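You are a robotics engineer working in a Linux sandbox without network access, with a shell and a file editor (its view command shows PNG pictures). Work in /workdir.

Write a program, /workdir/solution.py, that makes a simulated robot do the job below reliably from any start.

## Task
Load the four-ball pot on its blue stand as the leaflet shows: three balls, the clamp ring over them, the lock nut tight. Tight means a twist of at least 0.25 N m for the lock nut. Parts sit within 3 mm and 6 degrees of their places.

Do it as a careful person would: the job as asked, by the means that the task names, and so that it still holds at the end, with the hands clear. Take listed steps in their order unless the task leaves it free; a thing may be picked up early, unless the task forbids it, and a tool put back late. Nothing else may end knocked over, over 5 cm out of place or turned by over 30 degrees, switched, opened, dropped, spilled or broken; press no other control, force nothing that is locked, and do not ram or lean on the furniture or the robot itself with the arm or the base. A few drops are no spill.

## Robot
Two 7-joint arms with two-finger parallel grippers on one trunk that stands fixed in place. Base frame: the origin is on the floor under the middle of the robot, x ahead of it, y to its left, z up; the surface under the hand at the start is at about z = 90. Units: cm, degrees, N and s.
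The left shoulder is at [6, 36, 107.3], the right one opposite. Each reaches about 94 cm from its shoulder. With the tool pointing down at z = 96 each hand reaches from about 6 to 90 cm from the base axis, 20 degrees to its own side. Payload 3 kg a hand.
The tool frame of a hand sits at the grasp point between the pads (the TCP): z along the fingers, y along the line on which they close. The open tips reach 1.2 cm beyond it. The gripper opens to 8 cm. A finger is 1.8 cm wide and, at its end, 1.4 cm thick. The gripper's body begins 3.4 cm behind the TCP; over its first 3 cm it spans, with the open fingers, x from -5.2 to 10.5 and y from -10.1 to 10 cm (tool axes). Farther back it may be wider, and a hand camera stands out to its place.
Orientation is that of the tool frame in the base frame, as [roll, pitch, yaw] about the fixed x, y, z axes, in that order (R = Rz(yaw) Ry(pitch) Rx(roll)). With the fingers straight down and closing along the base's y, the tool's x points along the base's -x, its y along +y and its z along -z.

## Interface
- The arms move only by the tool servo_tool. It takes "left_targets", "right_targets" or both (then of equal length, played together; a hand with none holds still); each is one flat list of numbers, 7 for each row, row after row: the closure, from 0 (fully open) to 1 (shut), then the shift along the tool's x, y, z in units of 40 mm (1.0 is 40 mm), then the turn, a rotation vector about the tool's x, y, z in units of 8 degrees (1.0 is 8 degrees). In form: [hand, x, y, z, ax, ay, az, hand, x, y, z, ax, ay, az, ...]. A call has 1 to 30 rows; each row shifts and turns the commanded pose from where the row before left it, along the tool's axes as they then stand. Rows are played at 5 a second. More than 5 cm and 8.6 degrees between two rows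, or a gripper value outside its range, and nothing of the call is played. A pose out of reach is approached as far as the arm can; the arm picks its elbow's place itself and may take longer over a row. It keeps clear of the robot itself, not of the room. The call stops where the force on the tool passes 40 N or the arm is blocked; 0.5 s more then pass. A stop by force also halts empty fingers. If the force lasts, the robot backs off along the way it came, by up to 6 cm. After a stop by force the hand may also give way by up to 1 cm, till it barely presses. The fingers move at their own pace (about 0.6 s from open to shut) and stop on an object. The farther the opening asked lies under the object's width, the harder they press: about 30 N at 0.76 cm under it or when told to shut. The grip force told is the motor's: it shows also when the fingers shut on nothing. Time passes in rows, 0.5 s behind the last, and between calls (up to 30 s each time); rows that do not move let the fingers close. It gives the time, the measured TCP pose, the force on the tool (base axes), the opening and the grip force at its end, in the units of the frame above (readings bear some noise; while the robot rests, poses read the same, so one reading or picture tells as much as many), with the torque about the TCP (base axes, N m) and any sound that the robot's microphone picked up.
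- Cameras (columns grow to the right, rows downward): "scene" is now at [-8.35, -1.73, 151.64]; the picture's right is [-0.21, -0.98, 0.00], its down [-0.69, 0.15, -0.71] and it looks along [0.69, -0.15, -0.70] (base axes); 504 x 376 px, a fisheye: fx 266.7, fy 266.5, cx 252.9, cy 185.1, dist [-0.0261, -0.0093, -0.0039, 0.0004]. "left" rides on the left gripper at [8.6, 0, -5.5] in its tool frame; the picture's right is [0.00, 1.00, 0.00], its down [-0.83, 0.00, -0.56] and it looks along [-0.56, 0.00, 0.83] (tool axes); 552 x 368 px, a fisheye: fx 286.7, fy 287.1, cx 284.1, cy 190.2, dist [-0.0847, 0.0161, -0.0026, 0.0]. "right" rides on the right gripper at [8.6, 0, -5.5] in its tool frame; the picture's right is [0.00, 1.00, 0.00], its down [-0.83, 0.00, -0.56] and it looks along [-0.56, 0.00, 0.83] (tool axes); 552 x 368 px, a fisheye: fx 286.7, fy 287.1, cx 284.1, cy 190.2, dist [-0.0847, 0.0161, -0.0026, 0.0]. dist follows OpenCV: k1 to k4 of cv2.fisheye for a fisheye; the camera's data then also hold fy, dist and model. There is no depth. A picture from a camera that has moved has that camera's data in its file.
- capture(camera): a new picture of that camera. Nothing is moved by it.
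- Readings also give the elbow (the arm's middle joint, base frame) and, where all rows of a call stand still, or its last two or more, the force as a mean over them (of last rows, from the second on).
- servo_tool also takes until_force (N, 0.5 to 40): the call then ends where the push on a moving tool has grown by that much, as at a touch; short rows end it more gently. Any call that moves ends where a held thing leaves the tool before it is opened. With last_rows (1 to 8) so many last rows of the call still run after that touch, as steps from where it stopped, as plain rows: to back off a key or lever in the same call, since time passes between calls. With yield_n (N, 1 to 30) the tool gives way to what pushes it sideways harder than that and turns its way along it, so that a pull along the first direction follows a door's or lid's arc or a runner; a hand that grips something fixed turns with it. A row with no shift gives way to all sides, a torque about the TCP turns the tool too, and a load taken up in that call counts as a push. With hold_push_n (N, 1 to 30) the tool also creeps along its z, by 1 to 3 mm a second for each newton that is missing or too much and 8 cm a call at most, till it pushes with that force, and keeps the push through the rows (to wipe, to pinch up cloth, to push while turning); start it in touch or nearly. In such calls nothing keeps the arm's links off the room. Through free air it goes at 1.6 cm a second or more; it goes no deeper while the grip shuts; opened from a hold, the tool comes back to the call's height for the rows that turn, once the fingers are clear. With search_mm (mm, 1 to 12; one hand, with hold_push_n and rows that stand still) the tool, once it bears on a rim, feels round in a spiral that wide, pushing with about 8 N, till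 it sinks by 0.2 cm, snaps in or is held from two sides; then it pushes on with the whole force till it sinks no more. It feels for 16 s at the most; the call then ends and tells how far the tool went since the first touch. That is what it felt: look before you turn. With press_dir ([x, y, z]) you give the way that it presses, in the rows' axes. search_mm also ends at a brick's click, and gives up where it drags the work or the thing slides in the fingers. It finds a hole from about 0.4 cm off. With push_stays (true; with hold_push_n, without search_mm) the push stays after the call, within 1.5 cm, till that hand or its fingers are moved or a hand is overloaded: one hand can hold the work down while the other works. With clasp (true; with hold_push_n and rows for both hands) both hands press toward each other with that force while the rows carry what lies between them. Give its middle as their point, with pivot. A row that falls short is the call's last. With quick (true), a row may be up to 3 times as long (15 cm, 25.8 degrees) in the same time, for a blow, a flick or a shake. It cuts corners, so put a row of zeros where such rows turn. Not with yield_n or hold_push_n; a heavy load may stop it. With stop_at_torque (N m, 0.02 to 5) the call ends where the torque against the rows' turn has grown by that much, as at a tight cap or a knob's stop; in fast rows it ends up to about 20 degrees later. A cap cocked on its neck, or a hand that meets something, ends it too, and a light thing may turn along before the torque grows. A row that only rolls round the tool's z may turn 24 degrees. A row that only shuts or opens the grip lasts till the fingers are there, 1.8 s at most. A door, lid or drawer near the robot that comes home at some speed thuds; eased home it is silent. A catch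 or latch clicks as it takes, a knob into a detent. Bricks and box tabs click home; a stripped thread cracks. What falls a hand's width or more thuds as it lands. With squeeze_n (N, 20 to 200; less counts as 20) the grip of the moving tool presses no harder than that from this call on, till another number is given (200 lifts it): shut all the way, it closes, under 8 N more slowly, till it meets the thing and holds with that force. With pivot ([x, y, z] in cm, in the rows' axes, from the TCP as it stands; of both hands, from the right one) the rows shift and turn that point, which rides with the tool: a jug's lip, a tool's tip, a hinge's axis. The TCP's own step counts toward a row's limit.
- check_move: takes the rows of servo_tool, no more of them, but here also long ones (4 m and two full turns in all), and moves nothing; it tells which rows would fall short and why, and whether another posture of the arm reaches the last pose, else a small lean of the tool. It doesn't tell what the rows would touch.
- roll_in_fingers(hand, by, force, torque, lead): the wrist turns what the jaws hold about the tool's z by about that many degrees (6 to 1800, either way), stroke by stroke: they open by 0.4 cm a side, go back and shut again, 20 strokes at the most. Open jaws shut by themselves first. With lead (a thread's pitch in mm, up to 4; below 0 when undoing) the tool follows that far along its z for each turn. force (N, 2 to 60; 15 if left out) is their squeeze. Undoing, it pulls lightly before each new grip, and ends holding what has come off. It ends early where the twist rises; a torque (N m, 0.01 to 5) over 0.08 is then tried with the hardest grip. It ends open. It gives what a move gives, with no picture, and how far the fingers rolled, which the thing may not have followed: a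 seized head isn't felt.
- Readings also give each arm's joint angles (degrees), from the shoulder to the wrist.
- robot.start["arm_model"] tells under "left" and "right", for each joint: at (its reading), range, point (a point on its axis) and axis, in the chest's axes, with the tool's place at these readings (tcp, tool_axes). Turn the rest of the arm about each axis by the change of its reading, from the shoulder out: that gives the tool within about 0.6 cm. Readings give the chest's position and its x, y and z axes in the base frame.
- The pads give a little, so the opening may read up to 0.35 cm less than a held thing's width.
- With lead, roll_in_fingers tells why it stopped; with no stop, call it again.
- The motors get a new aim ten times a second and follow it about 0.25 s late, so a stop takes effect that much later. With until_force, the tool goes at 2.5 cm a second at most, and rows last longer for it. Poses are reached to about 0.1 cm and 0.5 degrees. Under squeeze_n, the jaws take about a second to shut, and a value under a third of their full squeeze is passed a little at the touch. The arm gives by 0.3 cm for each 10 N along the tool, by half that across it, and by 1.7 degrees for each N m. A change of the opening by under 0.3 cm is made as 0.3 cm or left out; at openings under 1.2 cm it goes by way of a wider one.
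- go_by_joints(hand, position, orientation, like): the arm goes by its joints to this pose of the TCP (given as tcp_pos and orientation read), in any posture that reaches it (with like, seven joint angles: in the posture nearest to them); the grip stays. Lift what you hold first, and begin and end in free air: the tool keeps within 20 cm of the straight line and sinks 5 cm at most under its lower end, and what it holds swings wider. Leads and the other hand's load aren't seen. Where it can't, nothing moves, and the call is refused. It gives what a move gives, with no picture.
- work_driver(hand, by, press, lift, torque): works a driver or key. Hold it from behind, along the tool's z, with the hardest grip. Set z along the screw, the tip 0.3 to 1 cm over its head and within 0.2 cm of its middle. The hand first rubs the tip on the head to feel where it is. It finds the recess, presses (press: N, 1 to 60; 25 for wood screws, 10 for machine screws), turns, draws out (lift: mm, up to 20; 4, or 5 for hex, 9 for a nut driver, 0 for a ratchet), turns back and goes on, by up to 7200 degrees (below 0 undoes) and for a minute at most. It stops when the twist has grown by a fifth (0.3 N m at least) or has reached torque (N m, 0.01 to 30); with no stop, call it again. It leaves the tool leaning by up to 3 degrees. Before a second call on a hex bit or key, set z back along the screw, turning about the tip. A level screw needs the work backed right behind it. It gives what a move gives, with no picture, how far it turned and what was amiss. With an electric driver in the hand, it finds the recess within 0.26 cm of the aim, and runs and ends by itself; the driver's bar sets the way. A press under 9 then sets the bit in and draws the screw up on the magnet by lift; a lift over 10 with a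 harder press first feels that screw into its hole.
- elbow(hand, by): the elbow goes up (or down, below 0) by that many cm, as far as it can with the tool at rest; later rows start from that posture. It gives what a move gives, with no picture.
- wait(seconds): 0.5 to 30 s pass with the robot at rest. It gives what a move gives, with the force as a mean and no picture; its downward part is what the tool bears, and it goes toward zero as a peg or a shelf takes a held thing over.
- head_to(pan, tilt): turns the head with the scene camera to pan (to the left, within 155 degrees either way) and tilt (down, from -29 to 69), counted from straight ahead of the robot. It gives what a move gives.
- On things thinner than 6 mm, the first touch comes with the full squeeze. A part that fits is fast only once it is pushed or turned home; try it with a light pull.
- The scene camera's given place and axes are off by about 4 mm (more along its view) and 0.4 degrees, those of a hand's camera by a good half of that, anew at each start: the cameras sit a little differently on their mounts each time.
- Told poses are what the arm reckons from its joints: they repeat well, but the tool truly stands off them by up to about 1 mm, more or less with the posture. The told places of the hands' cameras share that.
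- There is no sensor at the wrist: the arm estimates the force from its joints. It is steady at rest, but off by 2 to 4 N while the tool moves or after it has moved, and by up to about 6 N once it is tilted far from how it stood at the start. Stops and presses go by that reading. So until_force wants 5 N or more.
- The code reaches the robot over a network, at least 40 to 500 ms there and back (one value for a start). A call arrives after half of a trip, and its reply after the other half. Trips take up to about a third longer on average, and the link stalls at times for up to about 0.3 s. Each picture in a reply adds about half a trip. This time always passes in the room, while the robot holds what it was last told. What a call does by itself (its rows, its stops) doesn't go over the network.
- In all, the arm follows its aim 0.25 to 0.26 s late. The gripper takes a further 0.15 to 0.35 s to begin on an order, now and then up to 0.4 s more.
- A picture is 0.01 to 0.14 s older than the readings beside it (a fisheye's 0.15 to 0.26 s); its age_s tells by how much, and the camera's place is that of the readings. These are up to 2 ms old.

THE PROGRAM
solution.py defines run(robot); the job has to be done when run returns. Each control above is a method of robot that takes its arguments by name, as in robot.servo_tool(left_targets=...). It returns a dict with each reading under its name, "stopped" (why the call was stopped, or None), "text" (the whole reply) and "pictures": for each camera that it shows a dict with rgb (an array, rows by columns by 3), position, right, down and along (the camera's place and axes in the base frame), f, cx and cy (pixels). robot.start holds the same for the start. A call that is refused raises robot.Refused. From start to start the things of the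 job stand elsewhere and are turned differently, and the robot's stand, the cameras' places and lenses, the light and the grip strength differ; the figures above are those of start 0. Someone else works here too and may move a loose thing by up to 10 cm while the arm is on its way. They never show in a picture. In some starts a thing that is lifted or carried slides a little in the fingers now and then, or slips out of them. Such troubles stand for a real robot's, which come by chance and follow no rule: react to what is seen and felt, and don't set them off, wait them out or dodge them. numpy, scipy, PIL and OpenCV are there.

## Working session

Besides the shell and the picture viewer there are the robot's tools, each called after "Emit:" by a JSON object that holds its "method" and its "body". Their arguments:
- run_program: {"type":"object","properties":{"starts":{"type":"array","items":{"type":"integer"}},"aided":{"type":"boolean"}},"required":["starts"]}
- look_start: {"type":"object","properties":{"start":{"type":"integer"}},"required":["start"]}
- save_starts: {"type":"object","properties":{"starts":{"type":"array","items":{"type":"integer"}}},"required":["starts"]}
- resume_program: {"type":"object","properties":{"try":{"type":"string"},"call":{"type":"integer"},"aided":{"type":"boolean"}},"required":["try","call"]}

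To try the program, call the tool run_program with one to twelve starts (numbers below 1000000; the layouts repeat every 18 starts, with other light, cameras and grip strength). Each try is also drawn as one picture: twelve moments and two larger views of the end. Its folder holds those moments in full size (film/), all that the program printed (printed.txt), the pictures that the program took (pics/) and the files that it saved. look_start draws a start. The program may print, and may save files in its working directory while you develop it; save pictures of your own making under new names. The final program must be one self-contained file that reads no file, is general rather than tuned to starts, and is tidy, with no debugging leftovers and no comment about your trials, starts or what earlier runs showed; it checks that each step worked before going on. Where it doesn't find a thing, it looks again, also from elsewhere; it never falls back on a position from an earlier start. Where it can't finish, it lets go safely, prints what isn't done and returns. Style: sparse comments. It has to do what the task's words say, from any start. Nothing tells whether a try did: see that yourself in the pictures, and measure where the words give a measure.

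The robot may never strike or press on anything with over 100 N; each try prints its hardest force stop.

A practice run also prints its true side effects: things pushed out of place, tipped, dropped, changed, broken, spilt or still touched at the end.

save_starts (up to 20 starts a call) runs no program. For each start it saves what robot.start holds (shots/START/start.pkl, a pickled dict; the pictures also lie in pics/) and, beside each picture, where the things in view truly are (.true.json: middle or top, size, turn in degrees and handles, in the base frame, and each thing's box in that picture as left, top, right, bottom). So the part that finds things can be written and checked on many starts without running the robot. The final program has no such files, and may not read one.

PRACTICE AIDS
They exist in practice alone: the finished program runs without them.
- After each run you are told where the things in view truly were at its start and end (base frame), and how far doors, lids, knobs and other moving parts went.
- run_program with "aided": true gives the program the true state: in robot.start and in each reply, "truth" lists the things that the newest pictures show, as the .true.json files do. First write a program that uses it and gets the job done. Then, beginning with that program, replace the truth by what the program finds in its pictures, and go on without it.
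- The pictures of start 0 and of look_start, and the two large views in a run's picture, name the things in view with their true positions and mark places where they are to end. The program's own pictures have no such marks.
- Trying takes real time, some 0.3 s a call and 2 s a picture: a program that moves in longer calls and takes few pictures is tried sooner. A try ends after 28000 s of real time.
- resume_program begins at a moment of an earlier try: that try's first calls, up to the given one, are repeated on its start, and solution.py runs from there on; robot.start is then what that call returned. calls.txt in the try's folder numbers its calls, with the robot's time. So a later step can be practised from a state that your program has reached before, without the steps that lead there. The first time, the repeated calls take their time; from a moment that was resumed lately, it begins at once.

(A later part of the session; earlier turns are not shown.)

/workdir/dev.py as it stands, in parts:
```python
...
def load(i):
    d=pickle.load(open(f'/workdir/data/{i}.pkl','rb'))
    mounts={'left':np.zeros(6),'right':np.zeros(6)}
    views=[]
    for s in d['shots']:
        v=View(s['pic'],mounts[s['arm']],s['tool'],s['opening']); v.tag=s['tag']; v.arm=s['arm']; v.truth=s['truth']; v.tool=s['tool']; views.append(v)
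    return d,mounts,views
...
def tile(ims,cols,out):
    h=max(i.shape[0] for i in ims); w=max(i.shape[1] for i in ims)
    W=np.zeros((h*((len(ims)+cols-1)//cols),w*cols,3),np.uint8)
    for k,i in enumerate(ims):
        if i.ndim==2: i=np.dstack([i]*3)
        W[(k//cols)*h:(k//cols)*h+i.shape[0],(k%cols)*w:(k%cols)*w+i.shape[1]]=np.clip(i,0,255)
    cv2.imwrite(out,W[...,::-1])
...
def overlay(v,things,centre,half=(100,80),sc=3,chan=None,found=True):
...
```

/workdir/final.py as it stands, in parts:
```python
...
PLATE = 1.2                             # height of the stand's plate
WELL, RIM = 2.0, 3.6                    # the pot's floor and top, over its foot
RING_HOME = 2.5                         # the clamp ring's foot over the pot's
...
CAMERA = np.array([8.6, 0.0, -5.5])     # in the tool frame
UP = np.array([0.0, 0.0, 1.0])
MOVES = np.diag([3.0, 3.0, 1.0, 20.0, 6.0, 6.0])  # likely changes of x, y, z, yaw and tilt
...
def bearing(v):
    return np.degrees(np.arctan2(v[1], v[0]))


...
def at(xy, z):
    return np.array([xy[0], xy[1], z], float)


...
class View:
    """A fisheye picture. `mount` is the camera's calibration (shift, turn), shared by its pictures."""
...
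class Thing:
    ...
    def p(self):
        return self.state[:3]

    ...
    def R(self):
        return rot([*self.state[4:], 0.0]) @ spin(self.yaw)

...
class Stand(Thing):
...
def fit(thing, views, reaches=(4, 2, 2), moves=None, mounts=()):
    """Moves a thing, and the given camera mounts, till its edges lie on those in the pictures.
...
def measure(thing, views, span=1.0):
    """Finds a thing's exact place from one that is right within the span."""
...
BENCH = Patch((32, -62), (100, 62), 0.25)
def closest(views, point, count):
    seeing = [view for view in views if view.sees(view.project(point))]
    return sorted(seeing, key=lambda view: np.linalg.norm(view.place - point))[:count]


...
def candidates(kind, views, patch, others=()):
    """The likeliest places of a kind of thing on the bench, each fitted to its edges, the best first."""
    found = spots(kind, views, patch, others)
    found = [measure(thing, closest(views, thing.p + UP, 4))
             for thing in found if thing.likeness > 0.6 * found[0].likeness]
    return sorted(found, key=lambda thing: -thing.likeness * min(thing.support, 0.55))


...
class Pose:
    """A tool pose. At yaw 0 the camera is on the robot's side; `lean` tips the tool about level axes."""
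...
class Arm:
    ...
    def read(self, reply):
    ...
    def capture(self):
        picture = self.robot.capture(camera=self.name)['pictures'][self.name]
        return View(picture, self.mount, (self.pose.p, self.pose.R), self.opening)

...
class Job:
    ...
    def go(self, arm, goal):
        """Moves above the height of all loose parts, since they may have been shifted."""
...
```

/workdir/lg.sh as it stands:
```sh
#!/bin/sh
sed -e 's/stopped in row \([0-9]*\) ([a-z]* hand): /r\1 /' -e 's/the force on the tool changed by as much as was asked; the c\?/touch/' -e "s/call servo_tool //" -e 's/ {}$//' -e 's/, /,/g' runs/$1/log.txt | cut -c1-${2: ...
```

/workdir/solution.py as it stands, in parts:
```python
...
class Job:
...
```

```bash
cd /workdir && cat mk.sh; cat > src/x_stop.txt <<'EOF'

_la=Job.look_again
_cnt=[0]
class _Stop(Exception): pass
def _look_again(j,attempt):
    _cnt[0]+=1
    if _cnt[0]>4: raise _Stop()
    return _la(j,attempt)
Job.look_again=_look_again
EOF
./mk.sh src/x_stop.txt; tail -12 solution.py
```

```text
#!/bin/sh
cd /workdir; cat src/[a-z]_*.py > final.py; cat final.py src/hooks.txt $@ > solution.py; python3 -c "import solution"
    except Exception: log(traceback.format_exc()); _print(traceback.format_exc()[-600:])
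    log('end cpu',time.process_time()-t0,'yaw guess off',_S.get('dy',0))
    open('log.txt','w').write('\n'.join(_L)+'\n'); pickle.dump(_D,open('rec.pkl','wb')); pickle.dump(_Q,open('joints.pkl','wb'))

_la=Job.look_again
_cnt=[0]
class _Stop(Exception): pass
def _look_again(j,attempt):
    _cnt[0]+=1
    if _cnt[0]>4: raise _Stop()
    return _la(j,attempt)
Job.look_again=_look_again
```

Emit:
{"method": "run_program", "body": {"starts": [200,202], "aided": true}}

```text
start 200: the program ran to its end; ended at 408 s after 205 calls; force stops 0; side effects: none; picture: runs/033_start200/film.png
truly, at the start (base frame, cm): ball pot middle [56.6, -15.8, 91.8], turned -64.0 degrees; test ball middle [49.6, 34.5, 90.6], turned -43.0 degrees; clamp ring middle [53.3, 7.7, 91.0], turned -133.0 degrees; lock nut middle [67.1, 21.6, 91.0], turned -161.0 degrees; ball rest middle [59.0, 28.0, 91.0], turned -90.0 degrees; filter funnel middle [66.8, -34.5, 93.7], turned -90.0 degrees; yellow membrane cassette middle [57.6, -36.5, 90.5], turned -90.0 degrees; filter funnel middle [66.4, -42.0, 93.7], turned -90.0 degrees; blue membrane cassette middle [57.0, -43.0, 90.5], turned -90.0 degrees; filter funnel middle [66.0, -49.5, 93.7], turned -90.0 degrees; red membrane cassette middle [58.2, -49.5, 90.5], turned -90.0 degrees
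truly, at the end (base frame, cm): ball pot middle [65.0, 4.1, 93.0], turned -91.0 degrees; test ball middle [64.9, 8.2, 93.8], turned -78.0 degrees; clamp ring middle [65.1, 9.0, 94.7], turned -135.0 degrees; lock nut middle [65.1, 8.9, 95.2], turned -176.0 degrees; blue membrane cassette middle [57.0, -43.0, 90.5], turned -90.0 degrees; red membrane cassette middle [58.2, -49.5, 90.5], turned -90.0 degrees; yellow membrane cassette middle [57.6, -36.5, 90.5], turned -90.0 degrees; filter funnel middle [66.4, -42.0, 93.7], turned -90.0 degrees; filter funnel middle [66.0, -49.5, 93.7], turned -90.0 degrees; ball rest middle [59.0, 28.0, 91.0], turned -90.0 degrees; filter funnel middle [66.8, -34.5, 93.7], turned -90.0 degrees; computer mouse middle [43.0, 77.8, 91.9], turned -95.0 degrees
The lock nut bears 0.66 N m.
Done.

start 202: the program ran to its end; ended at 494 s after 242 calls; force stops 0; side effects: none; picture: runs/033_start202/film.png
truly, at the start (base frame, cm): ball pot middle [71.9, -18.4, 91.8], turned -121.0 degrees; test ball middle [67.8, 25.3, 90.6], turned -96.0 degrees; test ball middle [72.8, 15.4, 90.6], turned -27.0 degrees; clamp ring middle [78.7, -1.9, 91.0], turned -128.0 degrees; lock nut middle [59.1, -4.6, 91.0], turned 45.0 degrees; filter funnel middle [71.8, -34.5, 93.7], turned -90.0 degrees; yellow membrane cassette middle [62.6, -36.5, 90.5], turned -90.0 degrees; ball rest middle [71.7, 29.5, 91.0], turned -96.0 degrees; filter funnel middle [71.4, -42.0, 93.7], turned -90.0 degrees; blue membrane cassette middle [62.0, -43.0, 90.5], turned -90.0 degrees; filter funnel middle [71.0, -49.5, 93.7], turned -90.0 degrees; red membrane cassette middle [63.2, -49.5, 90.5], turned -90.0 degrees
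truly, at the end (base frame, cm): ball pot middle [70.0, 4.1, 93.0], turned -91.0 degrees; test ball middle [69.9, 8.2, 93.8], turned -16.0 degrees; clamp ring middle [70.1, 9.0, 94.7], turned -129.0 degrees; lock nut middle [70.1, 9.0, 95.2], turned 27.0 degrees; blue membrane cassette middle [62.0, -43.0, 90.5], turned -90.0 degrees; yellow membrane cassette middle [62.6, -36.5, 90.5], turned -90.0 degrees; red membrane cassette middle [63.2, -49.5, 90.5], turned -90.0 degrees; filter funnel middle [71.0, -49.5, 93.7], turned -90.0 degrees; filter funnel middle [71.4, -42.0, 93.7], turned -90.0 degrees; filter funnel middle [71.8, -34.5, 93.7], turned -90.0 degrees; computer mouse middle [48.0, 77.8, 91.9], turned -95.0 degrees
The lock nut bears 0.62 N m.
Done.
```

```bash
cd /workdir && cat > pv.py <<'EOF'
from dev import *
import json
def pics(folder):
    out=[]
    for f in glob.glob(f'/workdir/runs/{folder}/pics/*.png'):
        n,cam=os.path.basename(f)[:-4].split('_')
        if cam!='scene' and int(n)>0: out.append((int(n),cam,f))
    return sorted(out)
CAMR=np.array([[0,1,0],[-0.8258,0,-0.5641],[-0.5641,0,0.8258]]).T
def pview(item,mounts,opening=8.0):
    n,cam,f=item; p=json.load(open(f[:-4]+'.json')); p['rgb']=cv2.imread(f)[...,::-1]
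    A=np.array([p[k] for k in ('right','down','along')]).T; R=A@CAMR.T; t=np.array(p['position'])-R@CAMERA
    v=View(p,mounts[cam],(t,R),opening); v.n=n; v.arm=cam; v.tool=(t,R); return v
def calib(folder):
    P=pics(folder); m={'left':np.zeros(6),'right':np.zeros(6)}
    V=[pview(i,m) for i in P[:14]]; views,close=V[:8],V[8:]
    mounts=[m['left'],m['right']]
    st=candidates(Stand,views,BENCH)[0]; fit(st,closest(views,st.p,6),(8,4,3,2),mounts=mounts)
    st=fit(st,close+closest(views,st.p,6),(10,6,3,2,2),mounts=mounts)
    return P,m,st,V
EOF
python3 - <<'EOF'
from pv import *
P,m,st,V=calib('032_start200')
print(st.state,st.support,m)
sel=[i for i in P if 160<=i[0]<=307]
ims=[]
for i in sel:
    v=pview(i,m); print(i[0],i[1],v.tool[0].round(2),round(bearing(-v.tool[1][:,0])))
    if i[0] in (168,171,173,177,181,226,228,230,233,235,274,277,280,284,287,296,298,300):
        c=v.tool[0]*[1,1,0]+[0,0,93]
        im=overlay(v,[],c,half=(100,85),sc=1); im=cv2.resize(im,None,fx=1.3,fy=1.3); cv2.putText(im,str(i[0]),(3,14),0,.5,(255,255,0)); ims.append(im)
tile(ims,6,'/tmp/a.png')
EOF
```

```text
[ 65.12182221   8.92348814  90.         -90.2508527    0.
   0.        ] 0.6008150686376887 {'left': array([-0.28407419,  0.51475422, -0.18023532,  0.49744114,  0.31882625,
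        0.63854949]), 'right': array([ 0.06238338,  0.05082339,  0.12888858,  0.0530814 , -0.18506149,
       -0.3471095 ])}
160 left [ 64.98   9.02 101.81] -109
163 left [ 65.07   9.04 101.85] 20
165 left [ 65.04   8.95 101.96] -45
168 left [ 65.05   8.93 101.81] -110
171 left [ 53.24   7.77 102.9 ] -30
173 left [53.27  7.75 97.4 ] -30
177 left [53.38  7.63 94.27] -30
181 left [53.35  7.63 91.86] -30
226 left [ 65.1    8.97 101.84] 20
228 left [ 65.08   8.99 101.89] -45
230 left [ 64.99   9.01 101.87] -109
233 left [ 67.31  21.76 102.59] -38
235 left [67.27 21.84 96.92] -38
241 left [ 41.96  28.08 109.93] 0
243 left [ 61.99  28.06 109.97] 0
245 left [ 61.94   6.05 109.85] 0
247 left [ 41.93   6.08 109.81] 0
251 right [ 42.02 -28.07 110.  ] 0
254 right [ 62.12 -28.   110.01] 0
256 right [ 61.94  -6.08 110.  ] 0
258 right [ 42.1   -6.09 109.97] 0
262 left [ 69.29  27.75 101.79] 37
264 left [ 69.38  27.87 101.81] -27
267 left [ 69.39  27.87 101.86] -92
270 left [ 65.03   9.01 101.96] 20
272 left [ 65.02   9.04 101.91] -45
274 left [ 65.03   8.9  101.85] -110
277 left [ 69.15  28.01 102.43] -8
280 left [69.17 27.93 97.01] -8
284 left [69.5  27.74 93.85] -8
287 left [69.55 27.83 91.41] -8
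296 left [ 65.13   9.01 101.86] 20
298 left [ 65.07   8.95 101.95] -45
300 left [ 65.04   8.94 101.87] -110
303 left [ 62.13  11.99 103.25] 22
305 left [ 62.11  11.99 103.4 ] -44
307 left [ 61.97  12.   103.42] -108
```

View /tmp/a.png

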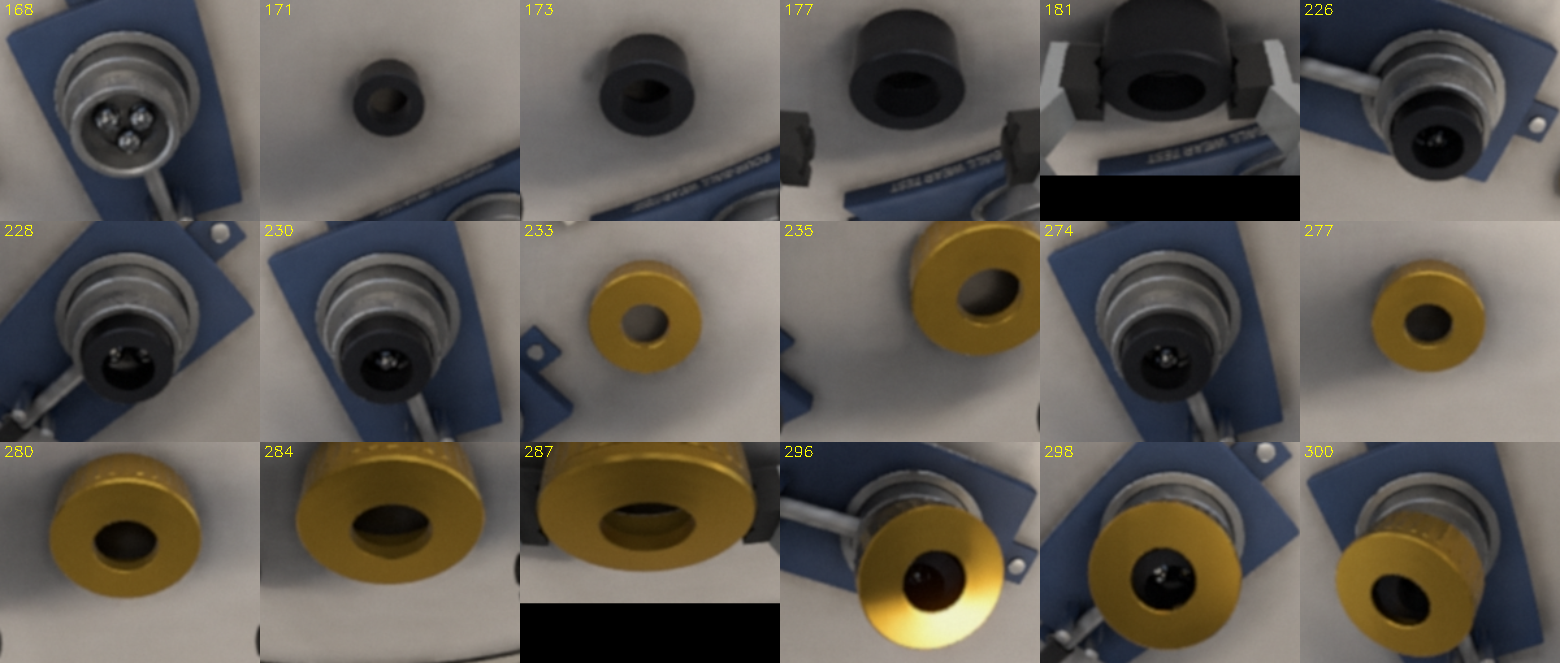

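```bash
cd /workdir && ./lg.sh 033_start200 200 | grep -v "call\|balls in" | head -70; python3 - <<'EOF'
from pv import *
R=pickle.load(open('runs/033_start200/rec.pkl','rb'))
for r in R: print(r['tag'],r.get('kind'),r['views'][0]['arm'],r['views'][0]['mount'].round(2))
EOF
```

```text
[36 54s] survey {'thorough': False} ['nut(67.3,21.8,90.0 t0 s0.59 l0.90)','rest(59.2,28.1,90.0 t0 s0.61 l0.42)','ring(53.4,7.8,90.0 t0 s0.62 l0.93)','pot(54.6,-11.5,90.0 t0 s0.57 l0.67)','ball(71.8,1.
[48 78s] confirm pot [54.58,-11.48,90.0,-64.51] -> [54.39,-11.36,90.0,-64.35] sup 0.59 TRUE [54.47,-11.44,91.8] yaw -64.0 tilt 0 z [90.0,93.6]
[52 82s] confirm pot [54.39,-11.36,90.0,-64.35] -> [54.37,-11.38,90.0,-64.29] sup 0.7 TRUE [54.47,-11.44,91.8] yaw -64.0 tilt 0 z [90.0,93.6]
[53 84s] descend [54.39,-11.36,93.5] left -0.01 xy err [0.0,0.02]
[55 86s] took pot left [54.38,-11.33,93.52] yaw 25.7 lean [-0.04,0.09] op 4.49 offset [-0.03,0.0,3.52]
[58 97s]   {'until_force': 6.0} stopped: r21 touch [65.02,9.06,94.72] F [0.3,-0.5,-3.1] M [-0.08,0.24,-0.07] op 4.49
[58 97s] descend [65.01,9.08,94.32] left 0.4 xy err [0.01,-0.02]
[58 97s] let go pot [65.05,9.06,91.2,-90.36,-0.0,-0.1] yaw -0.2
[67 108s] seen pot d [-0.08,0.1,-0.01] [-90.71,-0.6,-0.39] sup 0.71 TRUE-own [0.06,-0.09,-0.04] yaw -90.0 tilt 0
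[72 116s] confirm ball [50.0,34.5,90.0,0.0] -> [49.46,34.68,90.0,0.0] sup 0.0 TRUE [49.6,34.5,90.6] yaw -43.0 tilt 0 z [90.0,91.3]
[76 122s] descend [49.46,34.68,91.48] left 0.03 xy err [0.01,0.01]
[77 124s] took ball left [49.47,34.7,91.51] yaw 0.2 lean [0.3,0.1] op 1.13 offset [0.01,0.0,0.87]
[79 132s] descend [64.25,9.16,96.2] left -0.02 xy err [0.03,0.02]
[79 132s] let go ball [64.27,9.18,94.67,0.0,0.0,0.0] yaw 0.2
[88 143s] seen pot d [-0.12,0.14,0.04] [-90.45,0.16,0.29] sup 0.73 TRUE-own [0.05,-0.11,-0.03] yaw -90.0 tilt 0
[93 150s] confirm ball [71.75,1.5,90.0,0.0] -> [71.85,1.76,90.0,0.0] sup 0.0 TRUE [71.9,1.6,90.6] yaw -86.0 tilt 0 z [90.0,91.3]
[97 158s] descend [71.85,1.76,91.48] left -0.03 xy err [-0.08,-0.04]
[98 160s] took ball left [71.78,1.72,91.44] yaw -0.3 lean [-0.1,0.1] op 1.13 offset [-0.07,0.0,0.8]
[100 164s] descend [65.31,8.5,96.2] left 0.0 xy err [-0.03,-0.06]
[100 164s] let go ball [65.35,8.44,94.76,0.0,0.0,0.0] yaw -0.3
[109 176s] seen pot d [-0.13,0.08,0.01] [-90.83,-0.78,-0.38] sup 0.73 TRUE-own [0.11,-0.08,-0.08] yaw -90.0 tilt 0
[114 183s] confirm ball [80.0,7.25,90.0,0.0] -> [80.02,7.43,90.0,0.0] sup 0.0 TRUE [80.0,7.3,90.6] yaw -90.0 tilt 0 z [90.0,91.3]
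[118 190s] descend [79.91,7.46,91.48] left 0.05 xy err [-0.01,-0.01]
[119 192s] took ball left [79.92,7.46,91.55] yaw -14.91 lean [-2.08,-7.42] op 1.13 offset [0.02,-0.0,0.92]
[121 198s] descend [64.72,8.44,96.2] left -0.01 xy err [0.06,0.01]
[121 198s] let go ball [64.76,8.45,94.63,0.0,0.0,0.0] yaw -14.9
[130 209s] seen pot d [-0.17,0.11,0.08] [-90.48,-0.21,0.46] sup 0.61 TRUE-own [0.09,-0.09,-0.1] yaw -90.0 tilt 0
[137 221s] seen pot d [-0.09,0.1,0.03] [-90.92,-0.78,-0.33] sup 0.73 TRUE-own [0.08,-0.1,-0.1] yaw -90.0 tilt 0
[142 226s] confirm clamp ring [53.36,7.76,90.0,0.0] -> [53.39,7.79,90.0,0.0] sup 0.46 TRUE [53.3,7.7,91.0] yaw -133.0 tilt 0 z [90.0,92.1]
[146 231s] confirm clamp ring [53.39,7.79,90.0,0.0] -> [53.4,7.73,90.0,0.0] sup 0.69 TRUE [53.3,7.7,91.0] yaw -133.0 tilt 0 z [90.0,92.1]
[147 234s] descend [53.39,7.79,92.0] left -0.06 xy err [0.03,-0.02]
[149 235s] took clamp ring left [53.42,7.76,91.95] yaw -29.9 lean [-0.09,0.05] op 3.51 offset [0.12,0.0,1.95]
[152 243s]   {'until_force': 6.0} stopped: r13 touch [65.13,9.1,96.06] F [1.0,-0.3,0.9] M [-0.12,0.21,-0.01] op 3.51
[152 243s] descend [65.15,9.08,95.6] left 0.46 xy err [-0.02,0.02]
[152 243s] let go clamp ring [65.02,9.16,94.11,0.0,0.09,-0.05] yaw -29.9
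[161 255s] seen clamp ring d [-0.12,0.09,0.1] [-79.44,-1.81,0.2] sup 0.52 TRUE-own [0.02,0.05,-0.15] yaw -133.0 tilt 0
[166 260s] confirm lock nut [67.26,21.77,90.0,0.0] -> [67.03,21.75,90.0,0.0] sup 0.56 TRUE [67.1,21.6,91.0] yaw -161.0 tilt 0 z [90.0,92.1]
[170 264s] confirm lock nut [67.03,21.75,90.0,0.0] -> [67.11,21.69,90.0,0.0] sup 0.8 TRUE [67.1,21.6,91.0] yaw -161.0 tilt 0 z [90.0,92.1]
[171 266s] descend [67.03,21.75,91.6] left 0.02 xy err [0.04,0.04]
[173 268s] took lock nut left [67.06,21.79,91.62] yaw -37.6 lean [-0.48,-0.13] op 5.5 offset [-0.07,0.01,1.62]
[176 276s]   {'until_force': 6.0} stopped: r15 touch [64.99,9.14,96.42] F [0.9,0.0,-1.1] M [-0.27,0.05,0.04] op 5.5
[176 276s] descend [64.97,9.13,96.02] left 0.4 xy err [0.02,0.01]
[176 276s] let go lock nut [65.05,9.09,94.8,0.1,0.08,-0.06] yaw -37.5
[185 288s] seen lock nut d [-0.04,0.16,0.01] [-98.26,1.46,-0.05] sup 0.67 TRUE-own [0.04,-0.06,0.04] yaw -161.0 tilt 0
[188 294s] descend [65.06,9.16,96.5] left -0.04 xy err [0.06,0.05]
[203 404s] seen lock nut d [-0.04,-0.06,0.05] [-82.13,-1.26,1.35] sup 0.64 TRUE-own [0.02,-0.08,-0.1] yaw -176.0 tilt 0
[203 404s] PRINT The lock nut bears 0.66 N m.
[205 408s] PRINT Done.
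[205 408s] end cpu 19.71 yaw guess off 10.97
confirm Pot left [-0.06  0.07 -0.13 -0.3  -0.05  0.42]
confirm Pot left [-0.06  0.07 -0.13 -0.3  -0.05  0.42]
inspect Pot left [-0.15  0.11 -0.07 -0.15 -0.06  0.43]
confirm Ball left [-0.06  0.07 -0.13 -0.3  -0.05  0.42]
inspect Pot left [-0.09  0.24 -0.09  0.13 -0.15  0.36]
balls None left [-0.09  0.24 -0.09  0.13 -0.15  0.36]
confirm Ball left [-0.06  0.07 -0.13 -0.3  -0.05  0.42]
inspect Pot left [-0.21  0.19 -0.1  -0.01  0.03  0.52]
balls None left [-0.21  0.19 -0.1  -0.01  0.03  0.52]
confirm Ball left [-0.06  0.07 -0.13 -0.3  -0.05  0.42]
inspect Pot left [-0.18  0.41 -0.14  0.46 -0.08  0.46]
balls None left [-0.18  0.41 -0.14  0.46 -0.08  0.46]
inspect Pot left [-0.17  0.21 -0.09  0.07  0.03  0.47]
balls None left [-0.17  0.21 -0.09  0.07  0.03  0.47]
confirm Ring left [-0.06  0.07 -0.13 -0.3  -0.05  0.42]
confirm Ring left [-0.06  0.07 -0.13 -0.3  -0.05  0.42]
inspect Ring left [-0.15  0.28 -0.13  0.25 -0.08  0.44]
confirm Nut left [-0.06  0.07 -0.13 -0.3  -0.05  0.42]
confirm Nut left [-0.06  0.07 -0.13 -0.3  -0.05  0.42]
inspect Nut left [-0.11  0.09 -0.05 -0.22 -0.03  0.44]
inspect Nut left [-0.11  0.37 -0.08  0.39 -0.12  0.39]
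```

```bash
cd /workdir && python3 - <<'EOF'
from pv import *
P,m,st,V=calib('032_start200'); D={i[0]:i for i in P}
def seat(ns):
    mm=m['left'].copy(); vs=[pview(D[n],{'left':mm}) for n in ns]
    s=fit(Stand(st.p,st.yaw),vs,(6,3,2),mounts=[mm]); return s,vs,mm
for ns,kinds in (((64,67,81)[:0] or (81,84,86),(Pot,)),((163,165,168),(Pot,)),((226,228,230),(Pot,Ring)),((270,272,274),(Pot,Ring)),((296,298,300),(Nut,))):
    s,vs,mm=seat(ns); print(ns,'seat',s.state[:4].round(2),round(s.support,2),mm.round(2))
    for k in kinds:
        foot=s.p+(PLATE+{Pot:0,Ring:RING_HOME,Nut:RIM}[k])*UP
        a=measure(k(foot,s.yaw),vs,0.4); print('  ',k.name,a.state.round(2),round(a.support,2)); a=fit(a,vs,(3,2,2),MOVES); print('  ',a.state.round(2),round(a.support,2))
for k,n0,ns in ((Ring,(53.3,7.7),(171,173,177,181)),(Nut,(69.3,27.8),(277,280,284,287))):
    t=k(at(n0,90.))
    for grp in (ns[:2],ns[2:3],ns[3:]):
        vs=[pview(D[n],m,8.0 if n in ns[:2] else k.width+2.2 if n==ns[2] else k.width) for n in grp]
        measure(t,vs,0.8); print(k.name,grp,t.p.round(2),round(t.support,2),'tool',vs[-1].tool[0].round(2),'offset',((t.p-vs[-1].tool[0])@vs[-1].tool[1]).round(2))
EOF
```

```text
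(81, 84, 86) seat [ 64.95   9.1   90.   -90.53] 0.63 [-0.14  0.13 -0.06 -0.01 -0.09  0.56]
   pot [ 64.85   9.14  91.2  -90.07   0.     0.  ] 0.65
   [ 64.87   9.14  91.24 -90.17  -0.11  -0.4 ] 0.68
(163, 165, 168) seat [ 64.99   9.07  90.   -90.59] 0.61 [-0.22  0.27 -0.11  0.29  0.26  0.59]
   pot [ 64.89   9.09  91.2  -90.07   0.     0.  ] 0.59
   [ 6.488e+01  9.080e+00  9.129e+01 -9.021e+01 -4.000e-02 -4.000e-02] 0.63
(226, 228, 230) seat [ 64.93   9.06  90.   -90.7 ] 0.56 [-0.08  0.27 -0.21  0.19 -0.35  0.57]
   pot [ 64.86   9.11  91.2  -90.17   0.     0.  ] 0.48
   [ 64.91   9.1   91.24 -90.5   -0.34  -1.16] 0.49
   clamp ring [ 64.86   9.11  93.7  -90.7    0.     0.  ] 0.43
   [  64.92    9.12   93.83 -102.76   -0.21   -2.08] 0.52
(270, 272, 274) seat [ 64.98   9.06  90.   -90.67] 0.66 [-0.17  0.28 -0.09  0.16 -0.16  0.58]
   pot [ 64.9    9.1   91.2  -90.16   0.     0.  ] 0.54
   [ 64.93   9.11  91.27 -90.4   -0.14  -0.83] 0.58
   clamp ring [ 64.93   9.12  93.7  -90.67   0.     0.  ] 0.5
   [ 64.91   9.11  93.79 -77.88  -0.51  -0.11] 0.59
(296, 298, 300) seat [ 64.94   9.05  90.   -89.73] 0.48 [-0.28  0.37 -0.1   0.44  0.31  0.04]
   lock nut [ 64.3    9.27  94.8  -89.73   0.     0.  ] 0.27
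   [ 64.57   9.21  94.64 -97.9   -6.59 -15.94] 0.6
clamp ring (171, 173) [53.4  7.6 90. ] 0.53 tool [53.27  7.75 97.4 ] offset [-0.19 -0.07  7.4 ]
clamp ring (177,) [53.58  7.47 90.  ] 0.53 tool [53.38  7.63 94.27] offset [-0.26 -0.04  4.27]
clamp ring (181,) [53.74  7.39 90.  ] 0.49 tool [53.35  7.63 91.86] offset [-0.46 -0.01  1.86]
lock nut (277, 280) [69.55 27.8  90.  ] 0.39 tool [69.17 27.93 97.01] offset [-0.35 -0.05  7.01]
lock nut (284,) [69.64 27.85 90.  ] 0.45 tool [69.5  27.74 93.85] offset [-0.11  0.12  3.85]
lock nut (287,) [69.77 27.79 90.  ] 0.51 tool [69.55 27.83 91.41] offset [-0.23 -0.02  1.41]
```

```bash
cd /workdir && cat > src/x_lag.txt <<'EOF'

def run(robot):
    j=Job(robot); arm=j.arms[0]; out=[]
    j.go(j.arms[1], j.arms[1].home)
    for goal in (Pose((42,28,110),0),Pose((62,28,110),0),Pose((62,6,110),0),Pose((62,6,102),20),Pose((62,6,102),-45),Pose((62,6,102),-110),Pose((62,6,97),-110)):
        j.go(arm,goal)
        p0=arm.pose
        a=robot.capture(camera='left'); robot.wait(seconds=1.0); b=robot.capture(camera='left')
        pa,pb=a['pictures']['left'],b['pictures']['left']
        ga,gb=(cv2.cvtColor(p['rgb'][...,:3],cv2.COLOR_RGB2GRAY) for p in (pa,pb))
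        pts=cv2.goodFeaturesToTrack(ga[20:250,100:460].copy(),80,0.05,6)+np.float32([100,20])
        q,s,_=cv2.calcOpticalFlowPyrLK(ga,gb,pts,None)
        d=(q-pts)[s[:,0]>0,0]
        M,_=cv2.estimateAffinePartial2D(pts[s[:,0]>0],q[s[:,0]>0],ransacReprojThreshold=0.7)
        _print('age',pa.get('age_s'),'t',a['time_s'],'flow',np.median(d,0).round(2),'rot',round(np.degrees(np.arctan2(M[1,0],M[0,0])),2),'told move',(np.array(pb['position'])-pa['position']).round(2),'after call',(np.array(a['left_tcp_pos'])-p0.p).round(2),(np.array(b['left_orientation'])-a['left_orientation']).round(1))
EOF
./mk.sh src/x_lag.txt
```

```text
(no output)
```

Emit:
{"method": "run_program", "body": {"starts": [200,201], "aided": true}}

```text
start 200: the program crashed; ended at 6 s after 5 calls; force stops 0; side effects: none; picture: runs/034_start200/film.png
truly, at the start (base frame, cm): ball pot middle [56.6, -15.8, 91.8], turned -64.0 degrees; test ball middle [49.6, 34.5, 90.6], turned -43.0 degrees; clamp ring middle [53.3, 7.7, 91.0], turned -133.0 degrees; lock nut middle [67.1, 21.6, 91.0], turned -161.0 degrees; ball rest middle [59.0, 28.0, 91.0], turned -90.0 degrees; filter funnel middle [66.8, -34.5, 93.7], turned -90.0 degrees; yellow membrane cassette middle [57.6, -36.5, 90.5], turned -90.0 degrees; filter funnel middle [66.4, -42.0, 93.7], turned -90.0 degrees; blue membrane cassette middle [57.0, -43.0, 90.5], turned -90.0 degrees; filter funnel middle [66.0, -49.5, 93.7], turned -90.0 degrees; red membrane cassette middle [58.2, -49.5, 90.5], turned -90.0 degrees
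truly, at the end (base frame, cm): ball pot middle [56.6, -15.8, 91.8], turned -64.0 degrees; test ball middle [49.6, 34.5, 90.6], turned -43.0 degrees; clamp ring middle [53.3, 7.7, 91.0], turned -133.0 degrees; lock nut middle [67.1, 21.6, 91.0], turned -161.0 degrees; ball rest middle [59.0, 28.0, 91.0], turned -90.0 degrees; blue membrane cassette middle [57.0, -43.0, 90.5], turned -90.0 degrees; red membrane cassette middle [58.2, -49.5, 90.5], turned -90.0 degrees; yellow membrane cassette middle [57.6, -36.5, 90.5], turned -90.0 degrees; filter funnel middle [66.4, -42.0, 93.7], turned -90.0 degrees; filter funnel middle [66.0, -49.5, 93.7], turned -90.0 degrees; filter funnel middle [66.8, -34.5, 93.7], turned -90.0 degrees
Traceback (most recent call last):
  File "solution.py", line 1554, in run
    _print('age',pa.get('age_s'),'t',a['time_s'],'flow',np.median(d,0).round(2),'rot',round(np.degrees(np.arctan2(M[1,0],M[0,0])),2),'told move',(np.array(pb['position'])-pa['position']).round(2),'after call',(np.array(a['left_tcp_pos'])-p0.p).round(2),(np.array(b['left_orientation'])-a['left_orientation']).round(1))
                                     ~^^^^^^^^^^
KeyError: 'time_s'

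start 201: the program crashed; ended at 6 s after 5 calls; force stops 0; side effects: none; picture: runs/034_start201/film.png
truly, at the start (base frame, cm): ball pot middle [74.5, -36.5, 91.8], turned -33.0 degrees; test ball middle [50.5, 5.4, 90.6], turned 103.0 degrees; test ball middle [68.0, 15.1, 90.6], turned 110.0 degrees; test ball middle [72.0, -11.5, 90.6], turned -48.0 degrees; clamp ring middle [57.4, 26.7, 91.0], turned 32.0 degrees; lock nut middle [70.9, -23.9, 91.0], turned -68.0 degrees; ball rest middle [59.0, 13.0, 91.0], turned -90.0 degrees; filter funnel middle [66.8, -49.5, 93.7], turned -90.0 degrees; yellow membrane cassette middle [57.6, -51.5, 90.5], turned -90.0 degrees
truly, at the end (base frame, cm): ball pot middle [74.5, -36.5, 91.8], turned -33.0 degrees; test ball middle [50.5, 5.4, 90.6], turned 103.0 degrees; test ball middle [68.0, 15.1, 90.6], turned 110.0 degrees; test ball middle [72.0, -11.5, 90.6], turned -48.0 degrees; clamp ring middle [57.4, 26.7, 91.0], turned 32.0 degrees; lock nut middle [70.9, -23.9, 91.0], turned -68.0 degrees; ball rest middle [59.0, 13.0, 91.0], turned -90.0 degrees; yellow membrane cassette middle [57.6, -51.5, 90.5], turned -90.0 degrees; blue membrane cassette middle [57.0, -58.0, 90.5], turned -90.0 degrees; filter funnel middle [66.8, -49.5, 93.7], turned -90.0 degrees; computer mouse middle [43.0, 62.8, 91.9], turned -95.0 degrees; red membrane cassette middle [58.2, -64.5, 90.5], turned -90.0 degrees; filter funnel middle [66.4, -57.0, 93.7], turned -90.0 degrees; filter funnel middle [66.0, -64.5, 93.7], turned -90.0 degrees
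Traceback (most recent call last):
  File "solution.py", line 1554, in run
    _print('age',pa.get('age_s'),'t',a['time_s'],'flow',np.median(d,0).round(2),'rot',round(np.degrees(np.arctan2(M[1,0],M[0,0])),2),'told move',(np.array(pb['position'])-pa['position']).round(2),'after call',(np.array(a['left_tcp_pos'])-p0.p).round(2),(np.array(b['left_orientation'])-a['left_orientation']).round(1))
                                     ~^^^^^^^^^^
KeyError: 'time_s'
```

```bash
cd /workdir && python3 - <<'EOF'
s=open('src/x_lag.txt').read()
i=s.index("        _print('age'")
s=s[:i]+"        _print('age',pa.get('age_s'),'flow',np.median(d,0).round(2),'rot',round(np.degrees(np.arctan2(M[1,0],M[0,0])),2),'told move',(np.array(pb['position'])-pa['position']).round(2),'told turn',np.degrees(np.array(pb['right'])-pa['right']).round(2))\n"
open('src/x_lag.txt','w').write(s)
EOF
./mk.sh src/x_lag.txt
```

```text
(no output)
```

Emit:
{"method": "run_program", "body": {"starts": [200], "aided": true}}

```text
start 200: the program ran to its end; ended at 28 s after 29 calls; force stops 0; side effects: none; picture: runs/035_start200/film.png
truly, at the start (base frame, cm): ball pot middle [56.6, -15.8, 91.8], turned -64.0 degrees; test ball middle [49.6, 34.5, 90.6], turned -43.0 degrees; clamp ring middle [53.3, 7.7, 91.0], turned -133.0 degrees; lock nut middle [67.1, 21.6, 91.0], turned -161.0 degrees; ball rest middle [59.0, 28.0, 91.0], turned -90.0 degrees; filter funnel middle [66.8, -34.5, 93.7], turned -90.0 degrees; yellow membrane cassette middle [57.6, -36.5, 90.5], turned -90.0 degrees; filter funnel middle [66.4, -42.0, 93.7], turned -90.0 degrees; blue membrane cassette middle [57.0, -43.0, 90.5], turned -90.0 degrees; filter funnel middle [66.0, -49.5, 93.7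], turned -90.0 degrees; red membrane cassette middle [58.2, -49.5, 90.5], turned -90.0 degrees
truly, at the end (base frame, cm): ball pot middle [56.6, -15.8, 91.8], turned -64.0 degrees; test ball middle [71.9, 1.6, 90.6], turned -86.0 degrees; test ball middle [80.0, 7.3, 90.6], turned -90.0 degrees; test ball middle [49.6, 34.5, 90.6], turned -43.0 degrees; clamp ring middle [53.3, 7.7, 91.0], turned -133.0 degrees; lock nut middle [67.1, 21.6, 91.0], turned -161.0 degrees; ball rest middle [59.0, 28.0, 91.0], turned -90.0 degrees; blue membrane cassette middle [57.0, -43.0, 90.5], turned -90.0 degrees; four-ball pot leaflet middle [94.8, 16.9, 103.3], turned -92.0 degrees; red membrane cassette middle [58.2, -49.5, 90.5], turned -90.0 degrees; yellow membrane cassette middle [57.6, -36.5, 90.5], turned -90.0 degrees; filter funnel middle [66.4, -42.0, 93.7], turned -90.0 degrees; filter funnel middle [66.0, -49.5, 93.7], turned -90.0 degrees; filter funnel middle [66.8, -34.5, 93.7], turned -90.0 degrees
age 0.226 flow [ 0.2  -0.88] rot -0.11 told move [-0.01  0.01  0.01] told turn [0.   0.   0.01]
age 0.234 flow [ 0.26 -1.28] rot -0.06 told move [-0.01  0.01 -0.04] told turn [-0.02  0.   -0.01]
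age 0.243 flow [ 0.92 -0.95] rot 0.42 told move [ 0.   -0.01 -0.01] told turn [ 0.01  0.   -0.11]
age 0.248 flow [ 0.8  -0.61] rot -0.12 told move [0.   0.02 0.02] told turn [ 0.03  0.01 -0.03]
age 0.225 flow [-0.23  0.17] rot 0.0 told move [-0.02 -0.03  0.  ] told turn [-0.13  0.13 -0.01]
age 0.246 flow [-0.48 -0.19] rot 0.07 told move [-0.04 -0.01  0.  ] told turn [0.05 0.14 0.  ]
age 0.25 flow [-1.16 -0.43] rot -0.1 told move [0.   0.03 0.01] told turn [0.01 0.02 0.02]
```

```bash
cd /workdir && sed -i "s/        a=robot.capture(camera='left'); robot.wait/        robot.wait(seconds=0.5); a=robot.capture(camera='left'); robot.wait/" src/x_lag.txt && ./mk.sh src/x_lag.txt
```

```text
(no output)
```

Emit:
{"method": "run_program", "body": {"starts": [200], "aided": true}}

```text
start 200: the program ran to its end; ended at 36 s after 36 calls; force stops 0; side effects: none; picture: runs/036_start200/film.png
truly, at the start (base frame, cm): ball pot middle [56.6, -15.8, 91.8], turned -64.0 degrees; test ball middle [49.6, 34.5, 90.6], turned -43.0 degrees; clamp ring middle [53.3, 7.7, 91.0], turned -133.0 degrees; lock nut middle [67.1, 21.6, 91.0], turned -161.0 degrees; ball rest middle [59.0, 28.0, 91.0], turned -90.0 degrees; filter funnel middle [66.8, -34.5, 93.7], turned -90.0 degrees; yellow membrane cassette middle [57.6, -36.5, 90.5], turned -90.0 degrees; filter funnel middle [66.4, -42.0, 93.7], turned -90.0 degrees; blue membrane cassette middle [57.0, -43.0, 90.5], turned -90.0 degrees; filter funnel middle [66.0, -49.5, 93.7], turned -90.0 degrees; red membrane cassette middle [58.2, -49.5, 90.5], turned -90.0 degrees
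truly, at the end (base frame, cm): ball pot middle [56.6, -15.8, 91.8], turned -64.0 degrees; test ball middle [71.9, 1.6, 90.6], turned -86.0 degrees; test ball middle [80.0, 7.3, 90.6], turned -90.0 degrees; test ball middle [49.6, 34.5, 90.6], turned -43.0 degrees; clamp ring middle [53.3, 7.7, 91.0], turned -133.0 degrees; lock nut middle [67.1, 21.6, 91.0], turned -161.0 degrees; ball rest middle [59.0, 28.0, 91.0], turned -90.0 degrees; blue membrane cassette middle [57.0, -43.0, 90.5], turned -90.0 degrees; four-ball pot leaflet middle [94.8, 16.9, 103.3], turned -92.0 degrees; red membrane cassette middle [58.2, -49.5, 90.5], turned -90.0 degrees; yellow membrane cassette middle [57.6, -36.5, 90.5], turned -90.0 degrees; filter funnel middle [66.4, -42.0, 93.7], turned -90.0 degrees; filter funnel middle [66.0, -49.5, 93.7], turned -90.0 degrees; filter funnel middle [66.8, -34.5, 93.7], turned -90.0 degrees
age 0.237 flow [-0.02  0.05] rot 0.02 told move [0. 0. 0.] told turn [0. 0. 0.]
age 0.233 flow [0.1  0.02] rot -0.01 told move [0. 0. 0.] told turn [ 0.    0.   -0.01]
age 0.219 flow [0.02 0.04] rot 0.01 told move [0. 0. 0.] told turn [0.01 0.   0.  ]
age 0.245 flow [-0.1  -0.15] rot 0.09 told move [0.   0.   0.01] told turn [-0.01  0.    0.  ]
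age 0.223 flow [-0.05  0.01] rot -0.03 told move [ 0.    0.   -0.01] told turn [0. 0. 0.]
age 0.221 flow [ 0.14 -0.02] rot 0.04 told move [0. 0. 0.] told turn [0. 0. 0.]
age 0.226 flow [ 0.05 -0.06] rot -0.01 told move [0. 0. 0.] told turn [0. 0. 0.]
```

```bash
cd /workdir && python3 - <<'EOF'
from pv import *
np.set_printoptions(precision=2,suppress=True)
for folder in ('032_start200','033_start200'):
    P=pics(folder); m={'left':np.zeros(6),'right':np.zeros(6)}
    V=[pview(i,m) for i in P[:14]]; views,close=V[:8],V[8:]
    mounts=[m['left'],m['right']]
    st=candidates(Stand,views,BENCH)[0]; print(folder,st.state[:4],st.support)
    six=closest(views,st.p,6); print([(v.n,v.arm) for v in six])
    fit(st,six,(8,4,3,2),mounts=mounts); print(' first',st.state[:4],round(st.support,2),m['left'],m['right'])
    st=fit(st,close+six,(10,6,3,2,2),mounts=mounts); print(' second',st.state[:4],round(st.support,2),m['left'],m['right'])
    print('  per view',[ (v.n,round(fit(Stand(st.p,st.yaw),[v],(2,),MOVES[:1]*1e-3).support,2)) for v in close+six])
    st=fit(st,close+six,(3,2,2),mounts=mounts); print(' third',st.state[:4],round(st.support,2),m['left'],m['right'])
    m['left'][:]=0; m['right'][:]=0; st=Stand([65.05,9,90],-90)
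    st=fit(st,close+six,(10,6,3,2,2),mounts=mounts); print(' from zero',st.state[:4],round(st.support,2),m['left'],m['right'])
    m['left'][:]=[-0.06,0.07,-0.13,-0.3,-0.05,0.42]; st=Stand([65.05,9,90],-90)
    st=fit(st,close+six,(3,2,2),mounts=mounts); print(' from good',st.state[:4],round(st.support,2),m['left'],m['right'])
EOF
```

```text
032_start200 [ 65.08   9.06  90.   -90.56] 0.48399301976054204
[(11, 'left'), (23, 'right'), (8, 'left'), (13, 'left'), (20, 'right'), (18, 'right')]
 first [ 65.35   8.84  90.   -90.18] 0.75 [ 0.03  0.02 -0.04 -0.82 -0.37  0.54] [-0.03  0.47 -0.1   0.33 -0.48 -0.53]
 second [ 65.12   8.92  90.   -90.25] 0.6 [-0.28  0.51 -0.18  0.5   0.32  0.64] [ 0.06  0.05  0.13  0.05 -0.19 -0.35]
  per view [(29, 0.51), (32, 0.78), (34, 0.77), (39, 0.59), (42, 0.66), (44, 0.52), (11, 0.75), (23, 0.79), (8, 0.7), (13, 0.31), (20, 0.76), (18, 0.68)]
 third [ 65.12   8.92  90.   -90.25] 0.6 [-0.29  0.52 -0.18  0.51  0.33  0.64] [ 0.06  0.05  0.13  0.05 -0.19 -0.34]
 from zero [ 65.12   8.92  90.   -90.25] 0.6 [-0.28  0.51 -0.18  0.47  0.32  0.65] [ 0.06  0.05  0.13  0.05 -0.18 -0.34]
 from good [ 65.12   8.92  90.   -90.25] 0.6 [-0.28  0.52 -0.18  0.49  0.32  0.63] [ 0.06  0.05  0.13  0.05 -0.18 -0.34]
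033_start200 [ 65.05   9.09  90.   -90.32] 0.4989345025368634
[(11, 'left'), (23, 'right'), (8, 'left'), (13, 'left'), (20, 'right'), (18, 'right')]
 first [ 65.24   8.91  90.   -90.24] 0.76 [-0.02  0.02 -0.04 -0.61 -0.31  0.43] [ 0.02  0.41 -0.12  0.45 -0.39 -0.38]
 second [ 65.1    9.02  90.   -90.26] 0.69 [-0.06  0.07 -0.13 -0.3  -0.05  0.42] [-0.02  0.24  0.16  0.44  0.08 -0.25]
  per view [(29, 0.81), (32, 0.57), (34, 0.63), (39, 0.76), (42, 0.55), (44, 0.76), (11, 0.79), (23, 0.78), (8, 0.71), (13, 0.62), (20, 0.83), (18, 0.67)]
 third [ 65.1    9.02  90.   -90.26] 0.69 [-0.06  0.07 -0.13 -0.3  -0.05  0.42] [-0.03  0.24  0.16  0.44  0.09 -0.25]
 from zero [ 65.1    9.02  90.   -90.25] 0.69 [-0.06  0.08 -0.13 -0.29 -0.05  0.42] [-0.02  0.24  0.16  0.43  0.08 -0.25]
 from good [ 65.1    9.02  90.   -90.26] 0.69 [-0.06  0.07 -0.13 -0.3  -0.05  0.42] [-0.02  0.24  0.16  0.44  0.08 -0.25]
```

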